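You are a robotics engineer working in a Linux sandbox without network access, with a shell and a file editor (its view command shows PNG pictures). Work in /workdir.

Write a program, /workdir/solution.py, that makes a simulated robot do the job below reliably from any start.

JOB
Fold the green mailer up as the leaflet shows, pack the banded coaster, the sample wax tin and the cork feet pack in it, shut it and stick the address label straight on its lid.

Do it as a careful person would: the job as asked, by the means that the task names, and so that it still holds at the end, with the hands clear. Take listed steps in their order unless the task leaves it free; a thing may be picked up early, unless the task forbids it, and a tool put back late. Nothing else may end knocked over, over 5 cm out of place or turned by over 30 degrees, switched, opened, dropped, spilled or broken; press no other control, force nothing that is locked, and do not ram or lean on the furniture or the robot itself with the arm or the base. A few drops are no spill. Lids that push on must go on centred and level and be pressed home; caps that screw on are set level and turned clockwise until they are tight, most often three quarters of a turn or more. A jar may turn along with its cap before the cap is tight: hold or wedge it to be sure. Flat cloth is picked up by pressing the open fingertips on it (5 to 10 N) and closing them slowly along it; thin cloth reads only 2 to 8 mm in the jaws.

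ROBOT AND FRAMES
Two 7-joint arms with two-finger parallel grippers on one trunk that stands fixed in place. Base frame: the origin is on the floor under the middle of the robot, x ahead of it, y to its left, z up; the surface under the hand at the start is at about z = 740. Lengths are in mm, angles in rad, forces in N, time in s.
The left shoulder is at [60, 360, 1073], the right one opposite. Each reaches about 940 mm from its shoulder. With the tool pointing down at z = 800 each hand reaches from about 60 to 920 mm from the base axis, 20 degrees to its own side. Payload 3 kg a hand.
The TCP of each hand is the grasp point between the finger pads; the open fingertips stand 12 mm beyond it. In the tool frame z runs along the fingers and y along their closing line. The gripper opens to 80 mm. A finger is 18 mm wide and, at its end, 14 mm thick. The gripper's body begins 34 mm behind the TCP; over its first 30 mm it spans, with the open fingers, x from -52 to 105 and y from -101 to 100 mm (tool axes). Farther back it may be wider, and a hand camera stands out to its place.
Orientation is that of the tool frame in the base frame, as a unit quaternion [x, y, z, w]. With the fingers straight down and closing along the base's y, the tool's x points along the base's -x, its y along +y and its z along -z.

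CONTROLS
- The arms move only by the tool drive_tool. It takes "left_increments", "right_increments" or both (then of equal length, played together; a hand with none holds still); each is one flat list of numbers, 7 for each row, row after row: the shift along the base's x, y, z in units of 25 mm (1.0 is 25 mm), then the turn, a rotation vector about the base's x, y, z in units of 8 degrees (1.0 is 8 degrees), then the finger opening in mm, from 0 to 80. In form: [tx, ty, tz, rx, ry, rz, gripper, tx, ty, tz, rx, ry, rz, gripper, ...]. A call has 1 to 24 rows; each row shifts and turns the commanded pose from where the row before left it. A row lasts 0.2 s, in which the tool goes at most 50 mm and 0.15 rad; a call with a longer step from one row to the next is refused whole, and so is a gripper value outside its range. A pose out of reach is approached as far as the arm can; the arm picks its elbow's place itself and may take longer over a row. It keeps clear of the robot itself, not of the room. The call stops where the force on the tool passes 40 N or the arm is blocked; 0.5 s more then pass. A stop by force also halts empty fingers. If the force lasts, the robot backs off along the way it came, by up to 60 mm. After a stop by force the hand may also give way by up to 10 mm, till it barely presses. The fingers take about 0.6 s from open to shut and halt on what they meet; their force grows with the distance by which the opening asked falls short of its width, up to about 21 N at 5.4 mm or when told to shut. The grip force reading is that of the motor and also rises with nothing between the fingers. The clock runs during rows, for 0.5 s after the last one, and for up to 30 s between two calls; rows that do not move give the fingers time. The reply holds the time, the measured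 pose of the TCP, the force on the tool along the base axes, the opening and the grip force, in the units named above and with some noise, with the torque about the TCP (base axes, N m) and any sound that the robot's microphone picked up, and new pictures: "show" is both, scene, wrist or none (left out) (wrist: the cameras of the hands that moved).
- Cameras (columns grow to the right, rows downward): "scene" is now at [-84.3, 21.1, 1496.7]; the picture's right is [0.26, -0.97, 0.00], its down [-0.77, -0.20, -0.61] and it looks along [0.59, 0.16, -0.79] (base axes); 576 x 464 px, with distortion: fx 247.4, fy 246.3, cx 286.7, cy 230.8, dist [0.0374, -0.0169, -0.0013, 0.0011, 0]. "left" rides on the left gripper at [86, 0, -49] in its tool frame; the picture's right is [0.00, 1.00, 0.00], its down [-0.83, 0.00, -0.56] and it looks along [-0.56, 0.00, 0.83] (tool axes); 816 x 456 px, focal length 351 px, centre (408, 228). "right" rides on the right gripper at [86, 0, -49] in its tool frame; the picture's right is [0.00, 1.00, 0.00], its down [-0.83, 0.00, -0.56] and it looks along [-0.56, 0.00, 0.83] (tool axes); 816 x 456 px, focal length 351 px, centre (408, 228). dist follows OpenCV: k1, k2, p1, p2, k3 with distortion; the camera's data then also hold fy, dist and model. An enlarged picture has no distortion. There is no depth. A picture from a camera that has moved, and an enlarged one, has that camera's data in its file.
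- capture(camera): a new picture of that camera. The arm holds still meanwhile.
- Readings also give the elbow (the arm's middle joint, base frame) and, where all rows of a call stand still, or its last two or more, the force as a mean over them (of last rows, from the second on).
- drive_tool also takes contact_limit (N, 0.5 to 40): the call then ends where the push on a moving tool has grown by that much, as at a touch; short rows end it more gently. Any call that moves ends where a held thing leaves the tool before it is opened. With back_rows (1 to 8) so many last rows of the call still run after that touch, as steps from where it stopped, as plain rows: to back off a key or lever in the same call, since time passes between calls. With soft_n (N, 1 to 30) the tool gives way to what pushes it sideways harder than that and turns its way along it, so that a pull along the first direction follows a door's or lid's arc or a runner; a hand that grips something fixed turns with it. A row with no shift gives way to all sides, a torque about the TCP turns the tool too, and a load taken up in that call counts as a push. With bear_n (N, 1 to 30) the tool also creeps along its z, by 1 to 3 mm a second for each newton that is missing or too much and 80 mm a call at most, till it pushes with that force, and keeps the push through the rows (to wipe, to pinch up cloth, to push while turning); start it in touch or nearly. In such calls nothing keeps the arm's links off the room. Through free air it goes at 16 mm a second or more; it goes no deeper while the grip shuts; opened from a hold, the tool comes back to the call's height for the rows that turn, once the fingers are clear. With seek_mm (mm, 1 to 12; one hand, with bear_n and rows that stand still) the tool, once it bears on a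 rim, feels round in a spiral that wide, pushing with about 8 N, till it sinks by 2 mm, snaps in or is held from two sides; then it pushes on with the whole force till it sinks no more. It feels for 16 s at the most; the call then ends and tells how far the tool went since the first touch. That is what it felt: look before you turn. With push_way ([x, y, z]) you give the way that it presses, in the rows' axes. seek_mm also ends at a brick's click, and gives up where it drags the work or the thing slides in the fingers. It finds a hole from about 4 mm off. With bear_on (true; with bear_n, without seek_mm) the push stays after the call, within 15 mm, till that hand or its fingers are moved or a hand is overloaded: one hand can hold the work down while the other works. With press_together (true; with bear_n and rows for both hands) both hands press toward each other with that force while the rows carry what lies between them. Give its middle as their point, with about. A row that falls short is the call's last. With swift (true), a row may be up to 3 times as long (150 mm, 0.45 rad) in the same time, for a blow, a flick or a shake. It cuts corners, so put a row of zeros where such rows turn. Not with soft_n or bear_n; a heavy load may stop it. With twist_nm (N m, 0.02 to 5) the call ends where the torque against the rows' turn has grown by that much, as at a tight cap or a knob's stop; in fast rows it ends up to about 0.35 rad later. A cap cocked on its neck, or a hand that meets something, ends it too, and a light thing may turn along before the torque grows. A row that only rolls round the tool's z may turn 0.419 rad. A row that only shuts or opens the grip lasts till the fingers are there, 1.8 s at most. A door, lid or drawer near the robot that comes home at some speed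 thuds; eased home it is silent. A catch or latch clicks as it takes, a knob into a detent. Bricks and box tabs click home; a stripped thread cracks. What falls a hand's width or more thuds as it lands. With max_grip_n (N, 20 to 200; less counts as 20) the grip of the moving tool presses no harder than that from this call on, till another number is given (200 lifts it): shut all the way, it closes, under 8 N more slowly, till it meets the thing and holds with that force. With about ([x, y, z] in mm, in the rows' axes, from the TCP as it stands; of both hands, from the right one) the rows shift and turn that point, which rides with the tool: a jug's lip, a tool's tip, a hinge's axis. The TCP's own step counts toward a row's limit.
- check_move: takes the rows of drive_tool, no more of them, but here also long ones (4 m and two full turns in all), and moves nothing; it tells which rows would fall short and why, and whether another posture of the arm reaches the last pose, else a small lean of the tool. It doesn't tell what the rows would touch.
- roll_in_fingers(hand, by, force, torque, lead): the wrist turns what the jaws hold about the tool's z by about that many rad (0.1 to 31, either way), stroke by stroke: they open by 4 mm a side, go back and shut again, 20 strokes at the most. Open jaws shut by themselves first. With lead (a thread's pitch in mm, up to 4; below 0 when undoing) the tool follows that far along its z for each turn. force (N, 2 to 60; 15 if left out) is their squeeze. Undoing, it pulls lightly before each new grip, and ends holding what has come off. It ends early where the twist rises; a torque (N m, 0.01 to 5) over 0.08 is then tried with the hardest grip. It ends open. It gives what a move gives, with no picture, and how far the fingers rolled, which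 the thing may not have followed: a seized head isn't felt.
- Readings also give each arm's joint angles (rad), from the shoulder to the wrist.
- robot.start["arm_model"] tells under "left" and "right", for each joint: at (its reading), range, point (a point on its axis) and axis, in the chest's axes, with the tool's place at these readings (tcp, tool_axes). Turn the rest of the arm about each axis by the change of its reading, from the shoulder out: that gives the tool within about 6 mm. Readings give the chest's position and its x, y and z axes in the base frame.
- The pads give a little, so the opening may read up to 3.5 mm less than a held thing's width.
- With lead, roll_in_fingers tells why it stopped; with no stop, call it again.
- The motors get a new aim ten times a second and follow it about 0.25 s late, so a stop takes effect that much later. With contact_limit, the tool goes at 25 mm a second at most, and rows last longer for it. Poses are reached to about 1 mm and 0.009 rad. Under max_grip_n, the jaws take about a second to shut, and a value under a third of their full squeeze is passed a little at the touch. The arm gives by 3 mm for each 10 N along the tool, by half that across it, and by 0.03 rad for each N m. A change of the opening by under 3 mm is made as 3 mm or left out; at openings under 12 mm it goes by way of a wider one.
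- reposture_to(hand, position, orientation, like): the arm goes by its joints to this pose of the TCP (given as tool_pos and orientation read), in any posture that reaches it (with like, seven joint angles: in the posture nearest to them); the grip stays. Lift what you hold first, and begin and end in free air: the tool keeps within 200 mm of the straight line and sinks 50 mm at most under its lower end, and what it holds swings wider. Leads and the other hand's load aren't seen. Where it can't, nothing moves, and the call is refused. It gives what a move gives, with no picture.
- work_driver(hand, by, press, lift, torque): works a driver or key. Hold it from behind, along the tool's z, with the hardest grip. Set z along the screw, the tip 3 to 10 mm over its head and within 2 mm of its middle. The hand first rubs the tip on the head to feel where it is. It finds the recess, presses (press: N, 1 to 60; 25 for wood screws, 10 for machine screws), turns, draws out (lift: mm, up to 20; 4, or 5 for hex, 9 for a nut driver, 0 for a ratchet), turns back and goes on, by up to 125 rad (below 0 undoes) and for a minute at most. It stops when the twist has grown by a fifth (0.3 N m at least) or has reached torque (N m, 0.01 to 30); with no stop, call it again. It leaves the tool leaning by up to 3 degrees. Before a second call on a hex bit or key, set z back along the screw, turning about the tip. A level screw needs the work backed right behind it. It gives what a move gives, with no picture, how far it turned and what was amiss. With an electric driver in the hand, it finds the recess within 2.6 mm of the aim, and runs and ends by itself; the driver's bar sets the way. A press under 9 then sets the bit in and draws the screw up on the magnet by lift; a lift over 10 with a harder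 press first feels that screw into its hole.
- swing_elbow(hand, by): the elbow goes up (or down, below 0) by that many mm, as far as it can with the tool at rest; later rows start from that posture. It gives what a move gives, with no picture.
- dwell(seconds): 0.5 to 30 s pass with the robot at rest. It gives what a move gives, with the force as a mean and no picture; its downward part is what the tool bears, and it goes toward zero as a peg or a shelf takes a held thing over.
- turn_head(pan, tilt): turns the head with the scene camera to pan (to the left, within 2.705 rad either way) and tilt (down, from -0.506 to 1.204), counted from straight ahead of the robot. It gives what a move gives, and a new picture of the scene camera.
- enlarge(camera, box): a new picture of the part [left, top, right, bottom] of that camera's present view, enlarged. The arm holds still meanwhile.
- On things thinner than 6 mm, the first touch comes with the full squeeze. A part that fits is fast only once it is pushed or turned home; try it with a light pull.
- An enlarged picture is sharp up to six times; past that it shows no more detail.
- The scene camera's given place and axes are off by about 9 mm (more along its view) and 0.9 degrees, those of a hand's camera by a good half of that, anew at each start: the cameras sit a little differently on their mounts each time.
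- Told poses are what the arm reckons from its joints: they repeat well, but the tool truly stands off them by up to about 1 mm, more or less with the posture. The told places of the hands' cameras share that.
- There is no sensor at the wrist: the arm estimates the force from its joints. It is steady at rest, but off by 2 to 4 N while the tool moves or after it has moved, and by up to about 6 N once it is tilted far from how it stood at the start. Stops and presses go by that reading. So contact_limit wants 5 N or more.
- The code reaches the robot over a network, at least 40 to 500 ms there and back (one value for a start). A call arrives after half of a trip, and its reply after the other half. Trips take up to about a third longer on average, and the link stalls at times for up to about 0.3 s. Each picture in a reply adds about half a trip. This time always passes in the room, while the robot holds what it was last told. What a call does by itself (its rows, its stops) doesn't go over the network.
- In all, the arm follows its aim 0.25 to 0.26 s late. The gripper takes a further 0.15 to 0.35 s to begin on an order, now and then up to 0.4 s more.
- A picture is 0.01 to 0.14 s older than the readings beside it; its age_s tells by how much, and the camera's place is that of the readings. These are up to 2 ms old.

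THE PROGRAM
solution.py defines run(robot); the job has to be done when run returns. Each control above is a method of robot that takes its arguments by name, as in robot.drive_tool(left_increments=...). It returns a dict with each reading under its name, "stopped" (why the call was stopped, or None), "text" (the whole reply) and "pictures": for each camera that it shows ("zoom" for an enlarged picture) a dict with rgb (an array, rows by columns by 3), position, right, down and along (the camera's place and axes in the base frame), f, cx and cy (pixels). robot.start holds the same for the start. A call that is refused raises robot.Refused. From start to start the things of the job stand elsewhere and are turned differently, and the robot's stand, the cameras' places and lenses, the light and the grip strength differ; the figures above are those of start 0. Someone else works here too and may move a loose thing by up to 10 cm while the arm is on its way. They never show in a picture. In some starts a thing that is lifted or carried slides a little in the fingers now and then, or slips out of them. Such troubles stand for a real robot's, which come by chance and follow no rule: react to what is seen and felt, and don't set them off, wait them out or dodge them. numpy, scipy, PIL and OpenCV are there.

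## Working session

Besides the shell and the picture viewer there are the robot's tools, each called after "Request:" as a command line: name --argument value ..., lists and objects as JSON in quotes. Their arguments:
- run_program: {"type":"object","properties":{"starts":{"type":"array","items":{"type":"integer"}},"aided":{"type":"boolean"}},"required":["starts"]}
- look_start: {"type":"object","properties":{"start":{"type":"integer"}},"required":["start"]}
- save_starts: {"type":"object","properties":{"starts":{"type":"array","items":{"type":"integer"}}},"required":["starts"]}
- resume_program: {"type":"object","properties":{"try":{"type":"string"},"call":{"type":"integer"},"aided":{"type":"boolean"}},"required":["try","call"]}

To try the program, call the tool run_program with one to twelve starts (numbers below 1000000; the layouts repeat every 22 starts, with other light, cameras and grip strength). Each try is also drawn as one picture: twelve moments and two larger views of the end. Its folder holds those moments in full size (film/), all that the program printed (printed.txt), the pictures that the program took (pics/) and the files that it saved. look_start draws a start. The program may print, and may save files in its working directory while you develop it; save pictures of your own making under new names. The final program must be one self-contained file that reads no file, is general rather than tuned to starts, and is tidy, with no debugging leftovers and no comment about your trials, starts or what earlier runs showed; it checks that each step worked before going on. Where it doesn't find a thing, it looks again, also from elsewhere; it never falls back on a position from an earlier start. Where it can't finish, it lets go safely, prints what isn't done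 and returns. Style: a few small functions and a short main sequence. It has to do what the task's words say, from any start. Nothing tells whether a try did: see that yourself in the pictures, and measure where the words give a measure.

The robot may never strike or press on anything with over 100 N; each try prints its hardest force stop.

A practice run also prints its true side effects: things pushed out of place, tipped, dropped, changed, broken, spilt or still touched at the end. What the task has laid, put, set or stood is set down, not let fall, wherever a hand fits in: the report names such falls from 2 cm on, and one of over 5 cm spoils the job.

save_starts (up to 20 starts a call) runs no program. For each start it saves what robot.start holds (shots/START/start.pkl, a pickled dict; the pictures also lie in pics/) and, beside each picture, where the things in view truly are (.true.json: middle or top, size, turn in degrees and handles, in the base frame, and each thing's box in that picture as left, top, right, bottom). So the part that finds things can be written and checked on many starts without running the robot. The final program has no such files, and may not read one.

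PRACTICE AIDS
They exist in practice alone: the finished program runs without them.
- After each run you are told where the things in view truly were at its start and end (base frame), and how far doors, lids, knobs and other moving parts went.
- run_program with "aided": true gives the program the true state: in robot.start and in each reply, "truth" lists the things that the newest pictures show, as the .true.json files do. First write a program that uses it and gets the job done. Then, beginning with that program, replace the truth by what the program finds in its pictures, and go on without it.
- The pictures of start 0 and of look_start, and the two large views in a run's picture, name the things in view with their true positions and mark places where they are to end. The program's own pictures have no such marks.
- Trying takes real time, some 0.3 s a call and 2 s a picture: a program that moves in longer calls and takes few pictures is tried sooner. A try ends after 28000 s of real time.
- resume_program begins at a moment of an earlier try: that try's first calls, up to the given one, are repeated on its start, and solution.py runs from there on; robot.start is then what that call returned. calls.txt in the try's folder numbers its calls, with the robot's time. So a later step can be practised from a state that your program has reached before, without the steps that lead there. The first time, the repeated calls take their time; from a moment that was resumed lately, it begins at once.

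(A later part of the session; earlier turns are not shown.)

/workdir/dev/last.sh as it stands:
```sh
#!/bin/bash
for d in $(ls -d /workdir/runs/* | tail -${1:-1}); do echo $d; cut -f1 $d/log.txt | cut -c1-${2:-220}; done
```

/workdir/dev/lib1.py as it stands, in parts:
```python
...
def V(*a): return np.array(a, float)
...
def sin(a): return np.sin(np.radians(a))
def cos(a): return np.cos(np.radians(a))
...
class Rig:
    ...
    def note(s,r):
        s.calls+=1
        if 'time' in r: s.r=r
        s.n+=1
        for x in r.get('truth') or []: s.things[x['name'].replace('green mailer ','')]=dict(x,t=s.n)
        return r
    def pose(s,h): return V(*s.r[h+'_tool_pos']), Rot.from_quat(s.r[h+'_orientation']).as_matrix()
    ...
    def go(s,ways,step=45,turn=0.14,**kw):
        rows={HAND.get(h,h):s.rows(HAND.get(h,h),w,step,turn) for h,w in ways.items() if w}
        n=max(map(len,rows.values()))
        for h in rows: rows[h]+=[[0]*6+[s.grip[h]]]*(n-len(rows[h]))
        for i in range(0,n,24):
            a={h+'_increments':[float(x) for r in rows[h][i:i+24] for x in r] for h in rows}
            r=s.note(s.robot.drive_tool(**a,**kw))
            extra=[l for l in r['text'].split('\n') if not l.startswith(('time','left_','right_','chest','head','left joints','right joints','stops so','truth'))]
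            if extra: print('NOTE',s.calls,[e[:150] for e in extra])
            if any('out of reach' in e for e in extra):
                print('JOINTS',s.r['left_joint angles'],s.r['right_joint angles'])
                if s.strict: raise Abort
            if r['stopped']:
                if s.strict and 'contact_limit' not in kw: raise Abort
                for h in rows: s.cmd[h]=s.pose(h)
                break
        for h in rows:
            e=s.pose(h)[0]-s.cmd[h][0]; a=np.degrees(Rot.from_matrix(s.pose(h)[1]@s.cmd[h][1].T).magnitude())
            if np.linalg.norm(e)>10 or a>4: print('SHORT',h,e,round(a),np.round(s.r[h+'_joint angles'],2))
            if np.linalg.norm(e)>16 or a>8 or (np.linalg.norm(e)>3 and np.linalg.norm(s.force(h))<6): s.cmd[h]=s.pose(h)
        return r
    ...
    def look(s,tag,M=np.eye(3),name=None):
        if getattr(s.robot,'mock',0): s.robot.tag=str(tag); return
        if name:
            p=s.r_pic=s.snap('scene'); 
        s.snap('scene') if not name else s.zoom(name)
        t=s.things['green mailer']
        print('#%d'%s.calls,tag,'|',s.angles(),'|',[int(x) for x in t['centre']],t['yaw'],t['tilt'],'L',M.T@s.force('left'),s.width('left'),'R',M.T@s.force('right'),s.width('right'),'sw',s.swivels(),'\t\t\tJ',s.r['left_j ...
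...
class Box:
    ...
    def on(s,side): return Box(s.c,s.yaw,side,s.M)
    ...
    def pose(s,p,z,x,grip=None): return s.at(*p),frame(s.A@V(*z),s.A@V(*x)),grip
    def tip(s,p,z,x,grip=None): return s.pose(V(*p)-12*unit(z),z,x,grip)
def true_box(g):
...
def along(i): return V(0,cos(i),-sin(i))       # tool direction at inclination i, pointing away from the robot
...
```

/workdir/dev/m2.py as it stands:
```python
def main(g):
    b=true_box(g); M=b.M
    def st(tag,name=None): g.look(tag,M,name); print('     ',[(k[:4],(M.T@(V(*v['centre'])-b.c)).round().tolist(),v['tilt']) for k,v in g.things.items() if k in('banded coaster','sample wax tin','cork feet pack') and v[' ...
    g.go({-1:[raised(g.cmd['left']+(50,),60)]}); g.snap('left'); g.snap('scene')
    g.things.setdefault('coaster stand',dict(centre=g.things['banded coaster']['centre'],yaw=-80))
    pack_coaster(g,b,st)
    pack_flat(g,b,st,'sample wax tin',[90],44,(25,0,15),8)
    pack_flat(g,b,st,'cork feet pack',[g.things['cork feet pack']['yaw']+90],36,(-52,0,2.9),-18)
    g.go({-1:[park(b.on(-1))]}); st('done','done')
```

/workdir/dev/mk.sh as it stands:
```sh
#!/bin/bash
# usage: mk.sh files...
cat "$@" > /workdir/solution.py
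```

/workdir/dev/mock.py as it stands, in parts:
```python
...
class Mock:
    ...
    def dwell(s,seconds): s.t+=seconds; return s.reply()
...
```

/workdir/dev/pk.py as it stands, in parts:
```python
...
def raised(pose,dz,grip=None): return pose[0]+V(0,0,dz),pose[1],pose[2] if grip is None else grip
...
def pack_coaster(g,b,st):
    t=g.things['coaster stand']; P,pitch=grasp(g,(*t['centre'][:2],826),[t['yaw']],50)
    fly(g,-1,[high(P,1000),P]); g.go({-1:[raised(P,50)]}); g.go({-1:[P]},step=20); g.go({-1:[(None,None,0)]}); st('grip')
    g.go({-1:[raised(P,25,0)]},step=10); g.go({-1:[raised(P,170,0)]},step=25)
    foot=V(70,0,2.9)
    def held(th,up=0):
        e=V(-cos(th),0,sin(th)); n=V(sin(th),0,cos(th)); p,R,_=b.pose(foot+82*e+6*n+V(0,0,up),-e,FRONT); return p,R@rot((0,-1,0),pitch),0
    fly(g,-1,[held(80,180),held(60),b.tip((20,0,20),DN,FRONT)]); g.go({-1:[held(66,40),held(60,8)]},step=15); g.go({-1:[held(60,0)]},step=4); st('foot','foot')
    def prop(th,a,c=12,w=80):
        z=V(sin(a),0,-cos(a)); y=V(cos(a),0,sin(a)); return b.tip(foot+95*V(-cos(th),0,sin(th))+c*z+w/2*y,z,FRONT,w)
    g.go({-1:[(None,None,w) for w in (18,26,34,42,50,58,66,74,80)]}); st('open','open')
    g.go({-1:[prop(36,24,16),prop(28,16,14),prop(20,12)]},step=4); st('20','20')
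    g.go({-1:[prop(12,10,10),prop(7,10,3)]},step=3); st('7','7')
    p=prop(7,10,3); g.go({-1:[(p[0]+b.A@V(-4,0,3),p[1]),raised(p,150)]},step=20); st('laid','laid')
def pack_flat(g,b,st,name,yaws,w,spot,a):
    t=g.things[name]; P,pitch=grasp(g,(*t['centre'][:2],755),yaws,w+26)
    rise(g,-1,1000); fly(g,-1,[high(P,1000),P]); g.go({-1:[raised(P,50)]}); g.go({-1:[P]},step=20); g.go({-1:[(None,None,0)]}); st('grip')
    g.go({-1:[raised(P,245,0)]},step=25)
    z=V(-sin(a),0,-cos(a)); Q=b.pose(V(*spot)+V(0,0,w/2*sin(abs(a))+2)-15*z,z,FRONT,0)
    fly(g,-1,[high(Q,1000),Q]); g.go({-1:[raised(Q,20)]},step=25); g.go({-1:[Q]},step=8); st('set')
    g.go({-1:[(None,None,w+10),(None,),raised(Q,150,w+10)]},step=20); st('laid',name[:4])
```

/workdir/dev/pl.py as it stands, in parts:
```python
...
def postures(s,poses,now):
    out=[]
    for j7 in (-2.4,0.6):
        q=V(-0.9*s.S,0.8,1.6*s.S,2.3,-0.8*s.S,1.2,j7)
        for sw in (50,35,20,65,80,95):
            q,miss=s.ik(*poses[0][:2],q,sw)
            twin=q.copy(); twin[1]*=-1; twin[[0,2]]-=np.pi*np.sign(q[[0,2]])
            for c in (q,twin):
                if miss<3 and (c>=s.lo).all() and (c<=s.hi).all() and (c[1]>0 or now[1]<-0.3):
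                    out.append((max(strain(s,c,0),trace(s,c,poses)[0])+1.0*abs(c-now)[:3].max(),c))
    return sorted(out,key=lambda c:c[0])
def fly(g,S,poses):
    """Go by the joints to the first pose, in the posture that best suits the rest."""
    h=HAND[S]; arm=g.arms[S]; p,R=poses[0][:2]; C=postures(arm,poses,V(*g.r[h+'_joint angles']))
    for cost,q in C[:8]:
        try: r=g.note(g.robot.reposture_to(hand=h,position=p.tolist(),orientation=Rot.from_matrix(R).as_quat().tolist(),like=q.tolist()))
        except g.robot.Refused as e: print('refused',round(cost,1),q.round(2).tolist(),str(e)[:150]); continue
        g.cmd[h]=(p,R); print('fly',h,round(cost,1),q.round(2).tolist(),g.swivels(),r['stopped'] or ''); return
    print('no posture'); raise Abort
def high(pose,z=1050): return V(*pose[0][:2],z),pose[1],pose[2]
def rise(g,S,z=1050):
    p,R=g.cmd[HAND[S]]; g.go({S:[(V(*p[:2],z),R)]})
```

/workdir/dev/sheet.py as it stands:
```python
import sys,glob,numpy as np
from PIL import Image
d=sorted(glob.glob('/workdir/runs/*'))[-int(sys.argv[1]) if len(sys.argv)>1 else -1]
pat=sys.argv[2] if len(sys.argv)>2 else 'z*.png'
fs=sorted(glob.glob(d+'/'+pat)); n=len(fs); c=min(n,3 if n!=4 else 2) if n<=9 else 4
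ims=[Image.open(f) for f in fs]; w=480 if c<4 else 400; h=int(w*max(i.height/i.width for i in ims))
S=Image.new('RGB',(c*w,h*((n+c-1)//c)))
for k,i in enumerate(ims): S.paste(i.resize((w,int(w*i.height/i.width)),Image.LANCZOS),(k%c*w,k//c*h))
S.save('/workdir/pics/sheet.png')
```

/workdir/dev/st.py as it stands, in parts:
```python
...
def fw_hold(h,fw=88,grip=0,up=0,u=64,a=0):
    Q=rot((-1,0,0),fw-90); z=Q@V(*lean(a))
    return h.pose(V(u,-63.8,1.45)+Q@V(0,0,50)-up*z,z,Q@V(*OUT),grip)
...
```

```bash
cd /workdir; sed -i 's/q=V(-0.9\*s.S,0.8,1.6\*s.S,2.3,-0.8\*s.S,1.2,j7)/q=V(-0.9,0.9,1.7,2.2,-0.95,1.3,j7)/' dev/pl.py; sed -i 's/print(.     .,\[(k\[:4\]/print("#    ",[(k[:4]/' dev/m2.py; dev/mk.sh dev/lib1.py dev/pl.py dev/st.py dev/pk.py dev/m2.py; time python3 dev/mock.py 1 v;  time python3 dev/mock.py all | cut -c1-400
```

```text
L1 [done t=64 n=38] start> l:coas/body 10; grip> l:coas/f+ -6, gap:body/body 0, gap:body/cam -46, gap:l7/cam -59, l:coas/body -4, gap:l6/wrist -63, gap:l7/wrist -67; open> gap:l7/body -3; 20> gap:l7/body -2; 7> gap:l7/body -4, gap:l6/body -5; laid> gap:body/cam -47, gap:body/body -30, l:coas/body -4, l:coas/Body -9, gap:l6/wrist -63; set> gap:l7/cam -63, gap:l6/cam -59, gap:l7/wrist -70
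NOTE 1 ['']
grasp 7.2 24 [ 0.9  0.2 -0.4]
fly left 1.9 [1.26, -1.17, -1.1, 2.7, -0.63, 1.62, -2.13] [65, 1]
NOTE 5 ['']
NOTE 6 ['']
NOTE 7 ['']
NOTE 8 ['']
NOTE 9 ['']
fly left 4.1 [2.18, -1.12, -1.3, 2.56, -1.54, 1.15, 1.63] [65, 1]
NOTE 11 ['']
NOTE 12 ['']
NOTE 13 ['']
NOTE 14 ['']
NOTE 15 ['']
NOTE 16 ['']
grasp 6.1 12 [ 1.  -0.  -0.2]
NOTE 17 ['']
fly left 3.1 [0.93, -1.19, -1.04, 2.73, -0.83, 1.6, -2.58] [65, 1]
NOTE 19 ['']
NOTE 20 ['']
NOTE 21 ['']
NOTE 22 ['']
fly left 1.9 [2.34, -1.08, -1.33, 2.3, -1.08, 1.54, 1.36] [65, 1]
NOTE 24 ['']
NOTE 25 ['']
NOTE 26 ['']
grasp 1.5 0 [-0.6  0.8  0. ]
NOTE 27 ['']
fly left 1.5 [1.33, -1.09, -1.31, 2.4, -1.06, 1.39, -0.34] [65, 1]
NOTE 29 ['']
NOTE 30 ['']
NOTE 31 ['']
NOTE 32 ['']
fly left 0.9 [1.77, -1.13, -1.3, 2.59, -0.94, 1.06, 1.0] [65, 1]
NOTE 34 ['']
NOTE 35 ['']
NOTE 36 ['']
NOTE 37 ['']

L0 [done t=64 n=38] grip> l:coas/f+ -5, l:coas/f- -1, gap:body/body -58, gap:l7/body -65, gap:body/fing -39, gap:cam/body -20; open> gap:l7/body 20; 20> gap:l7/body 19; 7> gap:l7/body -5, gap:l6/body 1, gap:body/fing -13; laid> gap:body/body -52, l:tin/f+ 8, l:coas/cam 0; set> gap:l7/body -64
L1 [done t=64 n=38] start> l:coas/body 10; grip> l:coas/f+ -6, gap:body/body 0, gap:body/cam -46, gap:l7/cam -59, l:coas/body -4, gap:l6/wrist -63, gap:l7/wrist -67; open> gap:l7/body -3; 20> gap:l7/body -2; 7> gap:l7/body -4, gap:l6/body -5; laid> gap:body/cam -47, gap:body/body -30, l:coas/body -4, l:coas/Body -9, gap:l6/wrist -63; set> gap:l7/cam -63, gap:l6/cam -59, gap:l7/wrist -70
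L2 [done t=64 n=38] grip> l:coas/f+ -4, l:coas/f- 0, gap:body/body -38, gap:l7/body -74, gap:l6/body -77, gap:body/fing 19, gap:l7/fing -50; 7> gap:l7/body -12, gap:l6/body -10; laid> gap:body/body -32, l:tin/f- 11, gap:l7/body -64; set> gap:l7/fing -46, gap:l7/body -75
L3 [done t=64 n=38] grip> l:coas/f+ -4, l:swing -208, gap:body/body -30, gap:body/fing 17, l:sing 0.02, l:coas/body 0, gap:l7/wrist 9, gap:l6/body 9, gap:l7/body 3; open> l:sing 0.07; laid> gap:body/body -4, l:sink -91, l:coas/body 1, l:coas/Body -7, l:tin/f- 6; set> gap:l7/body 2, gap:l6/body 11
L4 [done t=64 n=38] grip> l:coas/f- -4, l:coas/f+ 0, gap:body/body -23, gap:body/cam -37, gap:l7/body -4, gap:l7/wrist -30, gap:l7/cam 0; laid> gap:body/cam 5, gap:body/body -16, l:coas/cam 5, l:tin/f- 11, gap:l7/wrist -30, gap:l7/body 1; set> gap:l7/cam 0, gap:l7/wrist -17
L5 [done t=64 n=38] start> l:sink -122; grip> l:coas/f+ -4, gap:body/body -18, gap:l7/body -67, gap:body/fing -46, gap:l6/body -66, gap:l7/fing -32; 7> gap:l7/body 7, gap:l6/body 10; laid> gap:body/body -34, l:tin/f- 5, gap:l7/body -51, gap:body/fing -30; set> gap:l7/body -68
L6 [done t=64 n=38] grip> l:coas/f- -4, l:coas/f+ 0; laid> l:tin/f+ 6, l:tin/f- 5
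L7 [done t=64 n=38] start> l:sink -164, l:coas/block 8, l:coas/F+ 9, l:coas/f+ 8; grip> l:coas/f+ -4, gap:cam/body -39, gap:l7/body -40, gap:body/fing 20, gap:body/body 8; open> gap:l7/body 19; 20> gap:l7/body 16; 7> gap:l7/body -5, gap:l6/body 11; laid> gap:body/body -24, gap:cam/body -35, l:tin/f- 12; set> gap:l7/body -40, gap:l6/body -41, gap:body/body 24
L8 [done t=64 n=38] grip> l:coas/f+ -4, l:swing -211, gap:l7/wrist 8, gap:l6/body -47, l:sink -64, gap:l7/body -44, gap:l7/fing 14; laid> gap:body/body -1, l:tin/f- 7, gap:l7/body -15, gap:cam/body 17; set> gap:l7/body -22, gap:l6/body -20
L9 [done t=64 n=38] grip> l:coas/f- -4, l:coas/f+ 0, gap:body/cam 12, gap:l7/wrist -25, gap:body/body -22, gap:l6/wrist -16; laid> gap:body/body -15, gap:l6/wrist -16, gap:l7/wrist -18; set> gap:l7/wrist -22
L10 [done t=64 n=38] grip> l:coas/f+ -4, l:swing -249, gap:l7/bulge -27, gap:l7/wrist -47, gap:body/cam -21, gap:body/body -33, gap:body/fing 0, gap:l7/body -13; 7> gap:body/fing 24; laid> gap:body/body -33, l:cork/f- 5, gap:l7/wrist -31, l:tin/f+ 11, l:tin/F+ 9; set> gap:l7/body -13, gap:l6/body -9, gap:l7/wrist -29
L11 [done t=64 n=38] start> l:sink -116; grip> l:coas/f+ -4, gap:body/body -26, gap:l7/body -1, gap:l6/body 4; laid> gap:body/body -3, l:tin/f- 5; set> gap:l7/body -2, gap:l6/body 7
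real	0m4.219s
user	0m3.970s
sys	0m0.258s

real	0m17.130s
user	0m31.330s
sys	0m0.220s
```

```bash
cd /workdir; sed -i "s/if not l.startswith(('time','left_'/if l and not l.startswith(('time','left_'/" dev/lib1.py; dev/mk.sh dev/lib1.py dev/pl.py dev/st.py dev/pk.py dev/m2.py
```

```text
(no output)
```

Request:
resume_program --try "084_start1" --call 258 --aided true

```text
start 1: the program ran to its end; ended at 401 s after 41 calls; force stops 1, the hardest at 40 N; side effects: pk feet is still touched; pk box left roll is still touched; picture: runs/088_start1/film.png
truly, at the start (base frame, mm): green mailer middle [410.0, 85.0, 741.0], turned -99.0 degrees; banded coaster middle [322.0, 318.0, 791.0], turned -90.0 degrees; green mailer inside top [414.0, 84.0, 743.0], turned -99.0 degrees; sample wax tin middle [341.0, 425.0, 748.0], turned -175.0 degrees; cork feet pack middle [503.0, 432.0, 748.0], turned 126.0 degrees; address label middle [426.0, -325.0, 815.0], turned -77.0 degrees; green mailer left inner wall middle [443.0, 292.0, 741.0], turned to 0.0 degrees (shut 90.0, open 0.0); green mailer left wall top middle [437.0, 257.0, 741.0], turned to 0.0 degrees (shut 90.0, open 0.0); coaster stand middle [322.0, 318.0, 748.0], turned -80.0 degrees; green mailer tuck flap middle [693.0, 40.0, 741.0], turned to -0.0 degrees (shut 90.0, open 0.0); green mailer right lid wing middle [584.0, -61.0, 741.0], turned to 0.0 degrees (shut 90.0, open 0.0); green mailer left outer wall middle [432.0, 220.0, 741.0], turned to 0.0 degrees (shut 90.0, open 0.0); green mailer lid middle [601.0, 55.0, 741.0], turned to -0.0 degrees (shut 90.0, open 0.0); green mailer left front ear middle [335.0, 227.0, 741.0], turned to -0.0 degrees (shut 90.0, open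 0.0); green mailer left back ear middle [525.0, 197.0, 741.0], turned to 0.0 degrees (shut 90.0, open 0.0); mailer leaflet middle [650.0, -335.0, 873.0], turned -94.0 degrees
truly, at the end (base frame, mm): green mailer middle [438.0, 93.0, 741.0], turned -102.0 degrees; banded coaster middle [430.0, 47.0, 749.0], turned -102.0 degrees; green mailer inside top [442.0, 92.0, 743.0], turned -102.0 degrees; sample wax tin middle [428.0, 66.0, 763.0], turned -10.0 degrees; cork feet pack middle [449.0, 135.0, 785.0], turned 167.0 degrees; address label middle [426.0, -325.0, 815.0], turned -77.0 degrees; green mailer left inner wall middle [459.0, 187.0, 775.0], turned to 85.7 degrees (shut 90.0, open 0.0); green mailer left wall top middle [459.0, 191.0, 808.0], turned to 93.7 degrees (shut 90.0, open 0.0); green mailer left outer wall middle [460.0, 194.0, 775.0], turned to 89.6 degrees (shut 90.0, open 0.0); green mailer left front ear middle [425.0, 198.0, 774.0], turned to 89.6 degrees (shut 90.0, open 0.0); green mailer back wall middle [501.0, 79.0, 775.0], turned to 89.3 degrees (shut 90.0, open 0.0); green mailer front wall middle [375.0, 106.0, 775.0], turned to 89.2 degrees (shut 90.0, open 0.0); green mailer lid middle [502.0, 78.0, 871.0], turned to -0.4 degrees (shut 90.0, open 0.0); green mailer left lid wing middle [528.0, 193.0, 872.0], turned to -0.9 degrees (shut 90.0, open 0.0); green mailer right inner wall middle [417.0, -2.0, 776.0], turned to 89.6 degrees (shut 90.0, open 0.0); green mailer right wall top middle [416.0, -5.0, 809.0], turned to 89.8 degrees (shut 90.0, open 0.0)
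truly, parts that move: green mailer left inner wall turns from 90 (shut) to 0 (open) degrees: 0 at the start, 0 to 88.2 on the way, 85.7 at the end; green mailer left wall top turns from 90 (shut) to 0 (open) degrees: 0 at the start, 0 to 93.7 on the way, 93.7 at the end; green mailer tuck flap turns from 90 (shut) to 0 (open) degrees: -0 at the start, -0 to 0.6 on the way, 0.6 at the end; green mailer right lid wing turns from 90 (shut) to 0 (open) degrees: 0 at the start, -1.3 to 0 on the way, -1.3 at the end; green mailer left outer wall turns from 90 (shut) to 0 (open) degrees: 0 at the start, 0 to 89.6 on the way, 89.6 at the end; green mailer lid turns from 90 (shut) to 0 (open) degrees: -0 at the start, -0.5 to -0 on the way, -0.4 at the end; green mailer left front ear turns from 90 (shut) to 0 (open) degrees: -0 at the start, -0 to 89.6 on the way, 89.6 at the end; green mailer left back ear turns from 90 (shut) to 0 (open) degrees: 0 at the start, 0 to 89.6 on the way, 89.6 at the end
```

```bash
cd /workdir; dev/last.sh 1 200 | sed 's/|.*| \[/| [/'; python3 dev/sheet.py
```

```text
/workdir/runs/088_start1
grasp 8.6 12 [ 1.   0.2 -0.2]
fly left 5.7 [1.15, -1.23, -1.0, 2.81, -0.75, 1.53, -2.11] [62, 53] 
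#     [('band', [-207.0, -161.0, 52.0], 90), ('samp', [-316.0, -165.0, 8.0], 0), ('cork', [-356.0, -8.0, 8.0], 0)]
fly left 2.3 [2.22, -1.1, -1.36, 2.42, -1.27, 1.13, 1.37] [63, 53] 
#     [('band', [51.0, 1.0, 48.0], 120), ('samp', [-316.0, -165.0, 8.0], 0), ('cork', [-356.0, -8.0, 8.0], 0)]
#     [('band', [38.0, 1.0, 37.0], 141), ('samp', [-316.0, -165.0, 8.0], 0), ('cork', [-356.0, -8.0, 8.0], 0)]
#     [('band', [47.0, 1.0, 9.0], 180), ('samp', [-316.0, -165.0, 8.0], 0), ('cork', [-356.0, -8.0, 8.0], 0)]
#     [('band', [47.0, 1.0, 9.0], 180), ('samp', [-316.0, -165.0, 8.0], 0), ('cork', [-356.0, -8.0, 8.0], 0)]
#     [('band', [45.0, 2.0, 9.0], 180), ('samp', [-316.0, -165.0, 8.0], 0), ('cork', [-356.0, -8.0, 8.0], 0)]
grasp 6.1 12 [ 1.  -0.  -0.2]
fly left 3.1 [0.93, -1.19, -1.04, 2.73, -0.83, 1.6, -2.58] [63, 53] 
#     [('band', [45.0, 2.0, 9.0], 180), ('samp', [-316.0, -165.0, 8.0], 0), ('cork', [-356.0, -8.0, 8.0], 0)]
refused 2.0 [2.37, -1.07, -1.37, 2.24, -1.1, 1.54, 1.27] it found no way there; nothing moved
refused 2.8 [2.43, -1.31, -1.32, 2.23, -1.24, 1.74, 1.34] it found no way there; nothing moved
refused 3.1 [-0.84, 0.83, 1.74, 2.27, -0.94, 1.35, 1.17] it found no way there; nothing moved
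refused 3.3 [-0.78, 1.07, 1.77, 2.24, -1.1, 1.54, 1.27] it found no way there; nothing moved
refused 4.0 [-0.91, 0.58, 1.74, 2.29, -0.75, 1.19, 1.05] it found no way there; nothing moved
refused 4.1 [-0.71, 1.31, 1.82, 2.23, -1.24, 1.74, 1.34] it found no way there; nothing moved
fly left 4.2 [2.3, -0.83, -1.4, 2.27, -0.94, 1.35, 1.17] [45, 53] 
#     [('band', [46.0, 2.0, 10.0], 179), ('samp', [29.0, -2.0, 36.0], 13), ('cork', [-356.0, -8.0, 8.0], 0)]
#     [('band', [45.0, 2.0, 9.0], 180), ('samp', [29.0, -5.0, 23.0], 0), ('cork', [-356.0, -8.0, 8.0], 0)]
grasp 1.6 0 [-0.6  0.8  0. ]
fly left 1.4 [1.33, -1.09, -1.31, 2.4, -1.06, 1.39, -0.34] [68, 53] 
#     [('band', [45.0, 2.0, 9.0], 180), ('samp', [29.0, -5.0, 23.0], 0), ('cork', [-356.0, -8.0, 8.0], 0)]
fly left 1.0 [1.85, -1.11, -1.35, 2.49, -0.92, 1.08, 0.91] [60, 53] 
NOTE 35 ['stopped in row 9 (left hand): the force on the tool passed its limit at 40 N (the readings are from after the stop); the commanded pose is now the mea']Traceback (most recent call last):
  File "/workdir/dev/sheet.py", line 6, in <module>
    ims=[Image.open(f) for f in fs]; w=480 if c<4 else 400; h=int(w*max(i.height/i.width for i in ims))
                                                                    ~~~^^^^^^^^^^^^^^^^^^^^^^^^^^^^^^^
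ValueError: max() iterable argument is empty
```

```bash
cd /workdir; python3 - <<'E'
s=open('dev/lib1.py').read().replace("getattr(s.robot,'mock',0):","getattr(s.robot,'mock',0) is True:"); open('dev/lib1.py','w').write(s)
s=open('dev/pk.py').read()
s=s.replace("[:2],826)","[:2],831)").replace("V(70,0,2.9)","V(52,0,2.9)").replace("foot+82*e","foot+87*e").replace("held(60),b.tip","held(66),b.tip").replace("[held(66,40),held(60,8)]","[held(70,40),held(66,8)]").replace("held(60,0)","held(66,0)")
a=s.index("    g.go({-1:[prop(36"); b=s.index("def pack_flat")
s=s[:a]+'''    g.go({-1:[prop(42,18,16),prop(36,10,16)]},step=4); st('36'); g.go({-1:[prop(30,4,16)]},step=3); st('30')
    g.go({-1:[prop(24,0,15)]},step=3); st('24'); g.go({-1:[prop(18,0,7)]},step=2); st('18')
    p=prop(18,0,7); p=p[0]+b.A@V(-10,0,0),p[1],80; g.go({-1:[p]},step=2); st('7','7'); g.go({-1:[raised(p,150)]},step=20); st('laid','laid')
'''+s[b:]
s=s.replace("[:2],755),yaws","[:2],757),yaws").replace("-15*z,z,FRONT","-17*z,z,FRONT")
s=s.replace("st('laid',name[:4])","st('laid',name[:4])")
open('dev/pk.py','w').write(s)
s=open('dev/m2.py').read()
s=s.replace("(25,0,15),8","(25,0,15),-6").replace("(-52,0,2.9),-18","(-58,0,7),12")
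open('dev/m2.py','w').write(s)
E
dev/mk.sh dev/lib1.py dev/pl.py dev/st.py dev/pk.py dev/m2.py; python3 dev/mock.py 1 | cut -c1-100
```

```text
L1 [done t=67 n=41] grip> l:coas/f- -2, l:coas/f+ 3, gap:body/cam -35, l:coas/body -3, gap:body/body
```

Request:
resume_program --try "084_start1" --call 258 --aided true

```text
start 1: the program ran to its end; ended at 415 s after 64 calls; force stops 0; side effects: none; picture: runs/089_start1/film.png
truly, at the start (base frame, mm): green mailer middle [410.0, 85.0, 741.0], turned -99.0 degrees; banded coaster middle [322.0, 318.0, 791.0], turned -90.0 degrees; green mailer inside top [414.0, 84.0, 743.0], turned -99.0 degrees; sample wax tin middle [341.0, 425.0, 748.0], turned -175.0 degrees; cork feet pack middle [503.0, 432.0, 748.0], turned 126.0 degrees; address label middle [426.0, -325.0, 815.0], turned -77.0 degrees; green mailer left inner wall middle [443.0, 292.0, 741.0], turned to 0.0 degrees (shut 90.0, open 0.0); green mailer left wall top middle [437.0, 257.0, 741.0], turned to 0.0 degrees (shut 90.0, open 0.0); coaster stand middle [322.0, 318.0, 748.0], turned -80.0 degrees; green mailer tuck flap middle [693.0, 40.0, 741.0], turned to -0.0 degrees (shut 90.0, open 0.0); green mailer right lid wing middle [584.0, -61.0, 741.0], turned to 0.0 degrees (shut 90.0, open 0.0); green mailer left outer wall middle [432.0, 220.0, 741.0], turned to 0.0 degrees (shut 90.0, open 0.0); green mailer lid middle [601.0, 55.0, 741.0], turned to -0.0 degrees (shut 90.0, open 0.0); green mailer left front ear middle [335.0, 227.0, 741.0], turned to -0.0 degrees (shut 90.0, open 0.0); green mailer left back ear middle [525.0, 197.0, 741.0], turned to 0.0 degrees (shut 90.0, open 0.0); mailer leaflet middle [650.0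, -335.0, 873.0], turned -94.0 degrees
truly, at the end (base frame, mm): green mailer middle [437.0, 84.0, 741.0], turned -102.0 degrees; banded coaster middle [430.0, 52.0, 749.0], turned -102.0 degrees; green mailer inside top [441.0, 83.0, 743.0], turned -102.0 degrees; sample wax tin middle [433.0, 60.0, 763.0], turned -8.0 degrees; cork feet pack middle [450.0, 139.0, 751.0], turned 168.0 degrees; address label middle [426.0, -325.0, 815.0], turned -77.0 degrees; green mailer left lid wing middle [527.0, 184.0, 872.0], turned to -0.9 degrees (shut 90.0, open 0.0); green mailer right lid wing middle [478.0, -45.0, 872.0], turned to -1.3 degrees (shut 90.0, open 0.0); green mailer left wall top middle [458.0, 182.0, 808.0], turned to 91.2 degrees (shut 90.0, open 0.0); green mailer right wall top middle [416.0, -14.0, 809.0], turned to 89.9 degrees (shut 90.0, open 0.0); green mailer tuck flap middle [503.0, 69.0, 963.0], turned to 0.6 degrees (shut 90.0, open 0.0); green mailer left outer wall middle [459.0, 185.0, 775.0], turned to 89.6 degrees (shut 90.0, open 0.0); green mailer left front ear middle [423.0, 189.0, 774.0], turned to 89.6 degrees (shut 90.0, open 0.0); green mailer right outer wall middle [415.0, -18.0, 775.0], turned to 89.6 degrees (shut 90.0, open 0.0); green mailer right front ear middle [381.0, -7.0, 774.0], turned to 89.6 degrees (shut 90.0, open 0.0); green mailer left inner wall middle [457.0, 178.0, 775.0], turned to 88.2 degrees (shut 90.0, open 0.0)
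truly, parts that move: green mailer left inner wall turns from 90 (shut) to 0 (open) degrees: 0 at the start, 0 to 88.2 on the way, 88.2 at the end; green mailer left wall top turns from 90 (shut) to 0 (open) degrees: 0 at the start, 0 to 91.2 on the way, 91.2 at the end; green mailer tuck flap turns from 90 (shut) to 0 (open) degrees: -0 at the start, -0 to 0.6 on the way, 0.6 at the end; green mailer right lid wing turns from 90 (shut) to 0 (open) degrees: 0 at the start, -1.3 to 0 on the way, -1.3 at the end; green mailer left outer wall turns from 90 (shut) to 0 (open) degrees: 0 at the start, 0 to 89.6 on the way, 89.6 at the end; green mailer lid turns from 90 (shut) to 0 (open) degrees: -0 at the start, -0.5 to -0 on the way, -0.5 at the end; green mailer left front ear turns from 90 (shut) to 0 (open) degrees: -0 at the start, -0 to 89.6 on the way, 89.6 at the end; green mailer left back ear turns from 90 (shut) to 0 (open) degrees: 0 at the start, 0 to 89.6 on the way, 89.6 at the end
```

```bash
cd /workdir; dev/last.sh 1 200 | sed 's/|.*| \[/| [/'; python3 dev/sheet.py
```

```text
/workdir/runs/089_start1
grasp 8.6 12 [ 1.   0.2 -0.2]
fly left 5.7 [1.15, -1.23, -1.0, 2.81, -0.75, 1.53, -2.11] [62, 53] 
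#9 grip | [437, 82, 741] -102.0 0 L [ 0.2 -0.9  0.1] 11.6 R [-0.1  2.   1.7] 44.2 sw [28, 53] 
#     [('band', [-207.0, -161.0, 51.0], 90), ('samp', [-316.0, -165.0, 8.0], 0), ('cork', [-356.0, -8.0, 8.0], 0)]
fly left 2.0 [2.16, -1.1, -1.33, 2.45, -1.25, 1.13, 1.33] [63, 53] 
#16 foot | [437, 82, 741] -102.0 0 L [-0.9 -0.4  0. ] 11.6 R [-0.1 -0.   3. ] 44.2 sw [69, 53] 
#     [('band', [38.0, 0.0, 49.0], 114), ('samp', [-316.0, -165.0, 8.0], 0), ('cork', [-356.0, -8.0, 8.0], 0)]
#19 open | [437, 82, 741] -102.0 0 L [-1.  -0.5  0. ] 79.7 R [-0.1 -0.   3. ] 44.2 sw [69, 53] 
#     [('band', [22.0, 0.0, 41.0], 135), ('samp', [-316.0, -165.0, 8.0], 0), ('cork', [-356.0, -8.0, 8.0], 0)]
#21 36 | [437, 82, 741] -102.0 0 L [-0.2 -0.1  0.1] 79.7 R [ 0.4 -1.7  1.1] 44.2 sw [64, 53] 
#     [('band', [32.0, -0.0, 9.0], 180), ('samp', [-316.0, -165.0, 8.0], 0), ('cork', [-356.0, -8.0, 8.0], 0)]
#23 30 | [437, 82, 741] -102.0 0 L [ 0.1 -0.3 -1.1] 79.7 R [-0.9  1.   1.8] 44.2 sw [62, 53] 
#     [('band', [32.0, -0.0, 9.0], 180), ('samp', [-316.0, -165.0, 8.0], 0), ('cork', [-356.0, -8.0, 8.0], 0)]
#25 24 | [437, 82, 741] -102.0 0 L [ 0.1 -0.1 -0.3] 79.7 R [ 0.5 -0.1  0.2] 44.2 sw [60, 53] 
#     [('band', [32.0, -0.0, 9.0], 180), ('samp', [-316.0, -165.0, 8.0], 0), ('cork', [-356.0, -8.0, 8.0], 0)]
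#27 18 | [437, 82, 741] -102.0 0 L [-0.3 -1.  -0.5] 79.7 R [ 0.6 -0.2  0.2] 44.2 sw [60, 53] 
#     [('band', [32.0, -0.0, 9.0], 180), ('samp', [-316.0, -165.0, 8.0], 0), ('cork', [-356.0, -8.0, 8.0], 0)]
#30 7 | [437, 82, 741] -102.0 0 L [ 0.8 -0.  -1.6] 79.7 R [ 0.7 -0.1  0.1] 44.2 sw [60, 53] 
#     [('band', [32.0, -0.0, 9.0], 180), ('samp', [-316.0, -165.0, 8.0], 0), ('cork', [-356.0, -8.0, 8.0], 0)]
#33 laid | [437, 82, 741] -102.0 0 L [-1.6 -1.2 -1.3] 79.7 R [ 0.2 -0.5  3.1] 44.2 sw [59, 53] 
#     [('band', [32.0, -0.0, 9.0], 180), ('samp', [-316.0, -165.0, 8.0], 0), ('cork', [-356.0, -8.0, 8.0], 0)]
grasp 6.1 12 [ 1.  -0.  -0.2]
fly left 3.2 [0.93, -1.19, -1.04, 2.73, -0.83, 1.6, -2.58] [63, 53] 
#39 grip | [437, 82, 741] -102.0 0 L [0.6 0.1 1.4] 42.5 R [ 0.4 -0.3  2. ] 44.2 sw [56, 53] 
#     [('band', [32.0, -0.0, 9.0], 180), ('samp', [-316.0, -165.0, 8.0], 0), ('cork', [-356.0, -8.0, 8.0], 0)]
fly left 1.8 [2.2, -1.09, -1.36, 2.35, -1.04, 1.28, 1.18] [69, 53] 
#44 set | [437, 82, 741] -102.0 0 L [-0.2 -1.4  0. ] 42.5 R [0.8 0.1 0.4] 44.2 sw [67, 53] 
#     [('band', [32.0, -0.0, 9.0], 180), ('samp', [24.0, -2.0, 28.0], 13), ('cork', [-356.0, -8.0, 8.0], 0)]
#47 laid | [437, 82, 741] -102.0 0 L [-0.3  0.3  0.4] 53.5 R [-0.1  0.5  2.5] 44.2 sw [67, 53] 
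#     [('band', [32.0, -0.0, 9.0], 180), ('samp', [23.0, 1.0, 23.0], 0), ('cork', [-356.0, -8.0, 8.0], 0)]
grasp 1.4 0 [-0.6  0.8  0. ]
fly left 1.4 [1.33, -1.09, -1.31, 2.4, -1.06, 1.39, -0.34] [68, 53] 
#53 grip | [437, 82, 741] -102.0 0 L [-0.4 -1.2 -0.1] 34.2 R [0.8 0.3 2.5] 44.2 sw [67, 53] 
#     [('band', [32.0, -0.0, 9.0], 180), ('samp', [23.0, 1.0, 23.0], 0), ('cork', [-356.0, -8.0, 8.0], 0)]
fly left 1.1 [2.07, -0.84, -1.32, 2.36, -0.98, 1.41, 1.07] [45, 53] 
#58 set | [437, 82, 741] -102.0 0 L [ 0.5 -0.4  0.4] 34.2 R [0.5 1.6 2.6] 44.2 sw [44, 53] 
#     [('band', [32.0, -0.0, 9.0], 180), ('samp', [23.0, 1.0, 23.0], 0), ('cork', [-56.0, 1.0, 21.0], 12)]
#61 laid | [437, 84, 741] -102.0 0 L [-0.6  0.2 -0.5] 46.2 R [-0.8  0.1  2.1] 44.2 sw [41, 53] 
#     [('band', [31.0, -0.0, 9.0], 180), ('samp', [22.0, 1.0, 23.0], 0), ('cork', [-59.0, 1.0, 11.0], 0)]
#64 done | [437, 84, 741] -102.0 0 L [ 0.4 -0.2 -0.6] 46.2 R [ 0.7 -1.9  1.9] 44.2 sw [68, 53] 
#     [('band', [31.0, -0.0, 9.0], 180), ('samp', [22.0, 1.0, 23.0], 0), ('cork', [-59.0, 1.0, 11.0], 0)]
```

View /workdir/pics/sheet.png

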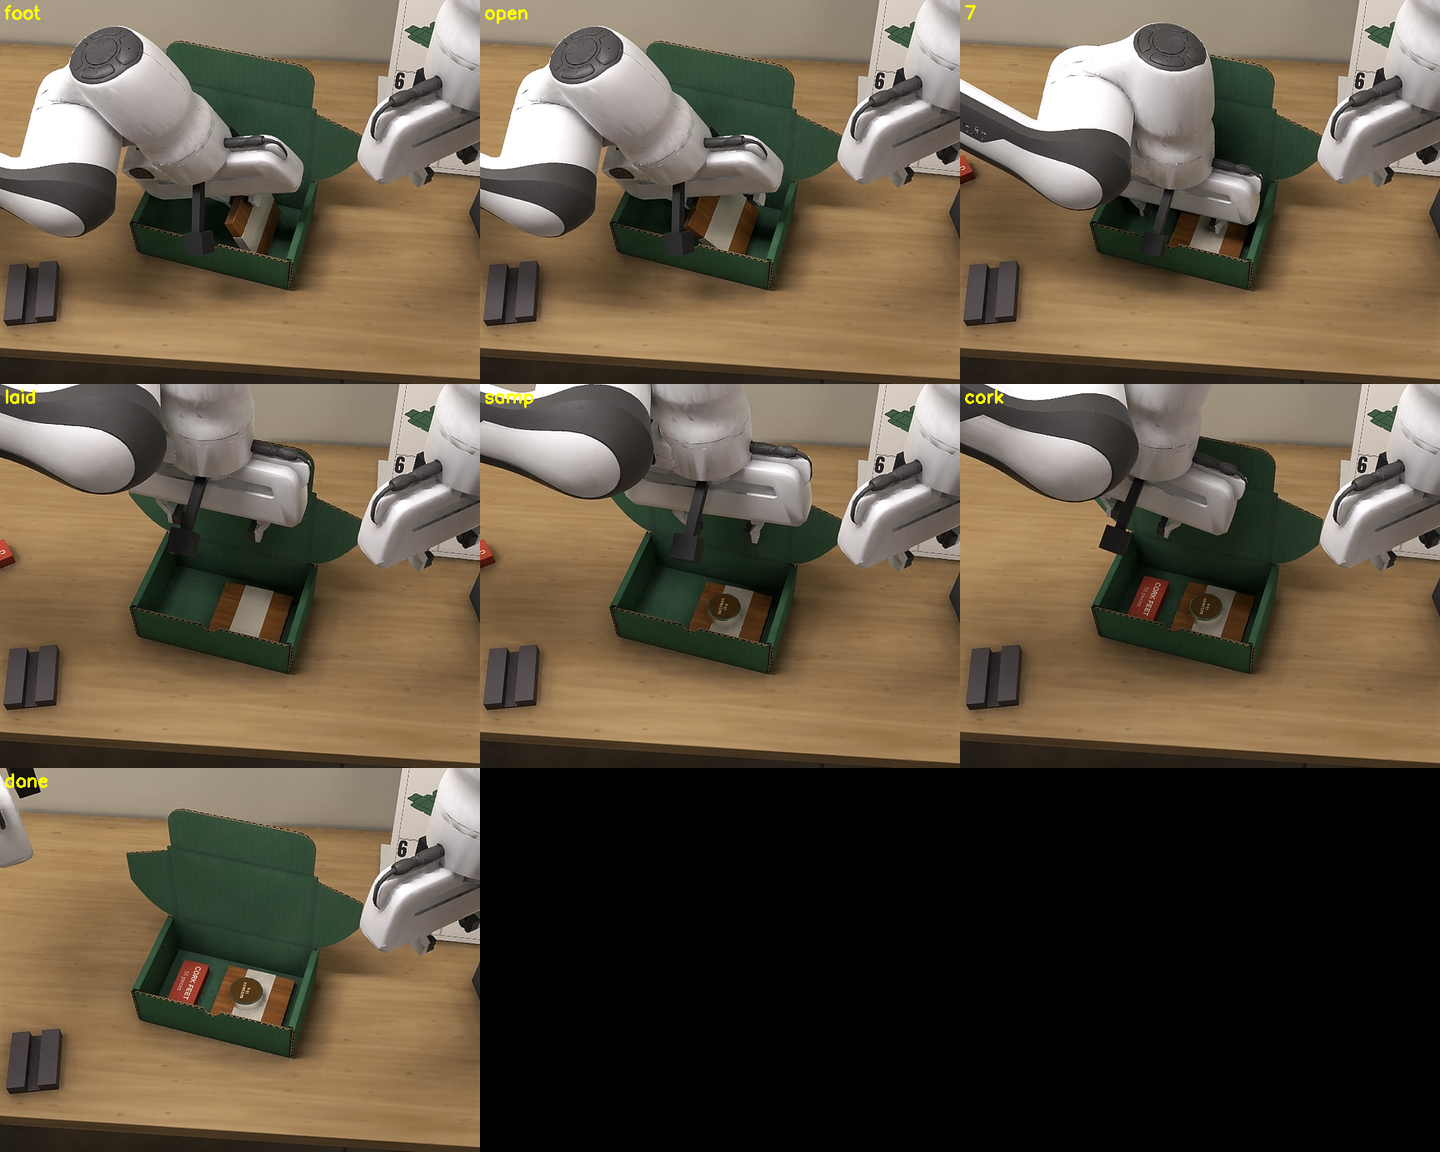

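```bash
cd /workdir; tail -4 runs/089_start1/calls.txt
```

```text
319 412.3 s enlarge
320 414.3 s drive_tool
321 414.4 s capture
322 414.5 s enlarge
```

```bash
cd /workdir; cat > dev/ld.py <<'E'
LH=V(0,63.8,69.35)
def lid_pt(lam,r=124.4,u=0): return LH-r*along(lam)+V(u,0,0)
def crease_tuck(g,h,st):
    S=h.side
    T=lambda lam,th,grip,out=0: h.pose(lid_pt(lam,u=58)-(35+out)*along(lam-th),along(lam-th),OUT,grip)
    bend=[T(90+15*k/6,105*k/6,0) for k in range(1,7)]
    fly(g,S,[T(90,0,40,100),T(90,0,40)]+bend); g.go({S:[T(90,0,40)]},step=20); g.go({S:[(None,None,0)]}); st('tuck grip')
    g.go({S:bend[:3]},step=12); st('half'); g.go({S:bend[3:]},step=12); st('bent','bent'); g.note(g.robot.dwell(seconds=2))
    g.go({S:[T(98,75,0),T(90,55,0),(None,None,50),(None,),T(90,55,50,90)]},step=20); st('rel','rel')
def wing_pose(h,th,r,w,e=30,z=125,out=0):
    """the front fingertip behind the wing at the angle th, r from its crease"""
    t=V(-cos(e),0,-sin(e)); c=V(92.2+r*cos(th)+1.5*sin(th),63.8-r*sin(th)+1.5*cos(th),z)
    return h.tip(c+V(9*sin(e),w/2+14*np.clip((105-th)/30,0,1),0)-out*t,t,(1,0,-1),w)
def crease_wing(g,h,st):
    S=h.side; W=lambda *a,**k: wing_pose(h,*a,**k)
    sweep=[W(t,r,w) for t,r,w in ((0,40,20),(25,40,20),(50,40,40),(75,38,60),(100,36,70),(120,34,70))]
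    pinch=[W(t,21/-cos(t),max(0,21*np.tan(np.radians(180-t))+3)) for t in (130,140,150)]
    start=W(-35,46,20); fly(g,S,[high(start,1060),start]+sweep); g.go({S:[start]},step=25); st('behind','behind')
    for p in sweep: g.go({S:[p]},step=10); st('sweep')
    for p in pinch: g.go({S:[p]},step=6); st('pinch')
    g.go({S:[(None,None,0)]}); st('shut','shut'); g.note(g.robot.dwell(seconds=4)); st('dwell')
    g.go({S:[W(120,34,70),W(90,36,70),W(90,36,70,out=60)]},step=15); st('rel','rel')
E
cat > dev/m3.py <<'E'
def main(g):
    b=true_box(g); M=b.M
    def st(tag,name=None): g.look(tag,M,name)
    S=-1; h=b.on(S); o=b.on(-S)
    rise(g,1); rise(g,-1)
    fly(g,1,[high(fw_hold(o,90,50,0,75)),fw_hold(o,90,50,0,75)]); g.go({1:[fw_hold(o,90,40,40,75)]}); g.go({1:[fw_hold(o,90,40,0,75),(None,None,0)]},step=20); st('held')
    b=true_box(g); h=b.on(S)
    crease_tuck(g,h,st); rise(g,S,1080)
    crease_wing(g,h,st)
E
dev/mk.sh dev/lib1.py dev/pl.py dev/st.py dev/ld.py dev/m3.py; python3 dev/mock.py 1 v| cut -c1-700;  python3 dev/mock.py 0,3,5,7,9| cut -c1-500
```

```text
L1 [rel t=41 n=28] start> r:sink -184
fly right 2.3 [-0.66, 1.06, 1.9, 2.28, -0.98, 1.47, 0.26] [0, 65]
fly left 11.7 [1.55, -0.37, -0.99, 2.29, -0.35, 1.09, -0.96] [20, 63]
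fly left 1.5 [1.66, -0.84, -1.5, 2.3, 0.26, 0.9, -1.71] [50, 63]

L0 [rel t=41 n=28] start> r:sink -113; held> l:sink -199, l:swing -231, gap:l7/l7 19, gap:l6/l7 7; rel> l:sink -64; sweep> l:sing 0.07
L3 [rel t=41 n=28] start> r:sink -185; held> l:sink -166; rel> l:sink -73, l:sing 0.03, l:coas/cam -5; behind> l:coas/cam -13; sweep> l:coas/cam -5, l:j6 0.04; dwell> l:coas/cam -4
L5 [rel t=41 n=28] start> r:sink -187; held> l:sink -110
L7 [rel t=41 n=28] start> r:sink -146; held> l:sink -193, l:swing -222; rel> l:sink -64, l:sing 0.02, l:coas/cam 11
L9 [rel t=41 n=28] start> r:sink -194; held> l:sink -193, l:swing -228, gap:l7/l7 16, gap:l6/l7 8; rel> l:sink -52; sweep> l:sing 0.01; pinch> l:sing 0.07; dwell> l:sing 0.02
```

Request:
resume_program --try "089_start1" --call 320 --aided true

```text
start 1: the program ran to its end; ended at 465 s after 51 calls; force stops 0; side effects: pk box front is still touched; picture: runs/090_start1/film.png
truly, at the start (base frame, mm): green mailer middle [410.0, 85.0, 741.0], turned -99.0 degrees; banded coaster middle [322.0, 318.0, 791.0], turned -90.0 degrees; green mailer inside top [414.0, 84.0, 743.0], turned -99.0 degrees; sample wax tin middle [341.0, 425.0, 748.0], turned -175.0 degrees; cork feet pack middle [503.0, 432.0, 748.0], turned 126.0 degrees; address label middle [426.0, -325.0, 815.0], turned -77.0 degrees; green mailer left inner wall middle [443.0, 292.0, 741.0], turned to 0.0 degrees (shut 90.0, open 0.0); green mailer left wall top middle [437.0, 257.0, 741.0], turned to 0.0 degrees (shut 90.0, open 0.0); coaster stand middle [322.0, 318.0, 748.0], turned -80.0 degrees; green mailer tuck flap middle [693.0, 40.0, 741.0], turned to -0.0 degrees (shut 90.0, open 0.0); green mailer right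 lid wing middle [584.0, -61.0, 741.0], turned to 0.0 degrees (shut 90.0, open 0.0); green mailer left outer wall middle [432.0, 220.0, 741.0], turned to 0.0 degrees (shut 90.0, open 0.0); green mailer lid middle [601.0, 55.0, 741.0], turned to -0.0 degrees (shut 90.0, open 0.0); green mailer left front ear middle [335.0, 227.0, 741.0], turned to -0.0 degrees (shut 90.0, open 0.0); green mailer left back ear middle [525.0, 197.0, 741.0], turned to 0.0 degrees (shut 90.0, open 0.0); mailer leaflet middle [650.0, -335.0, 873.0], turned -94.0 degrees
truly, at the end (base frame, mm): green mailer middle [437.0, 84.0, 742.0], turned -102.0 degrees; banded coaster middle [429.0, 52.0, 749.0], turned -102.0 degrees; green mailer inside top [441.0, 83.0, 743.0], turned -102.0 degrees; cork feet pack middle [450.0, 140.0, 751.0], turned 168.0 degrees; address label middle [426.0, -325.0, 815.0], turned -77.0 degrees; green mailer right front ear middle [381.0, -7.0, 774.0], turned to 89.6 degrees (shut 90.0, open 0.0); green mailer right inner wall middle [416.0, -10.0, 776.0], turned to 90.1 degrees (shut 90.0, open 0.0); green mailer right wall top middle [416.0, -14.0, 809.0], turned to 89.3 degrees (shut 90.0, open 0.0); green mailer right outer wall middle [415.0, -17.0, 775.0], turned to 89.6 degrees (shut 90.0, open 0.0); green mailer front wall middle [374.0, 97.0, 775.0], turned to 90.1 degrees (shut 90.0, open 0.0); green mailer left lid wing middle [494.0, 161.0, 872.0], turned to 101.2 degrees (shut 90.0, open 0.0); green mailer right back ear middle [450.0, -21.0, 774.0], turned to 89.6 degrees (shut 90.0, open 0.0); green mailer left wall top middle [458.0, 182.0, 808.0], turned to 90.8 degrees (shut 90.0, open 0.0); green mailer back wall middle [499.0, 70.0, 775.0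], turned to 90.4 degrees (shut 90.0, open 0.0); green mailer left outer wall middle [459.0, 185.0, 775.0], turned to 89.6 degrees (shut 90.0, open 0.0); green mailer left inner wall middle [457.0, 178.0, 775.0], turned to 88.6 degrees (shut 90.0, open 0.0)
truly, parts that move: green mailer left inner wall turns from 90 (shut) to 0 (open) degrees: 0 at the start, 0 to 88.6 on the way, 88.6 at the end; green mailer left wall top turns from 90 (shut) to 0 (open) degrees: 0 at the start, 0 to 91.2 on the way, 90.8 at the end; green mailer tuck flap turns from 90 (shut) to 0 (open) degrees: -0 at the start, -0.3 to 103.2 on the way, 55.6 at the end; green mailer right lid wing turns from 90 (shut) to 0 (open) degrees: 0 at the start, -1.3 to 0 on the way, -1.2 at the end; green mailer left outer wall turns from 90 (shut) to 0 (open) degrees: 0 at the start, 0 to 89.6 on the way, 89.6 at the end; green mailer lid turns from 90 (shut) to 0 (open) degrees: -0 at the start, -9.1 to 1.1 on the way, -0.4 at the end; green mailer left front ear turns from 90 (shut) to 0 (open) degrees: -0 at the start, -0 to 89.6 on the way, 89.6 at the end; green mailer left back ear turns from 90 (shut) to 0 (open) degrees: 0 at the start, 0 to 89.6 on the way, 89.6 at the end
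```

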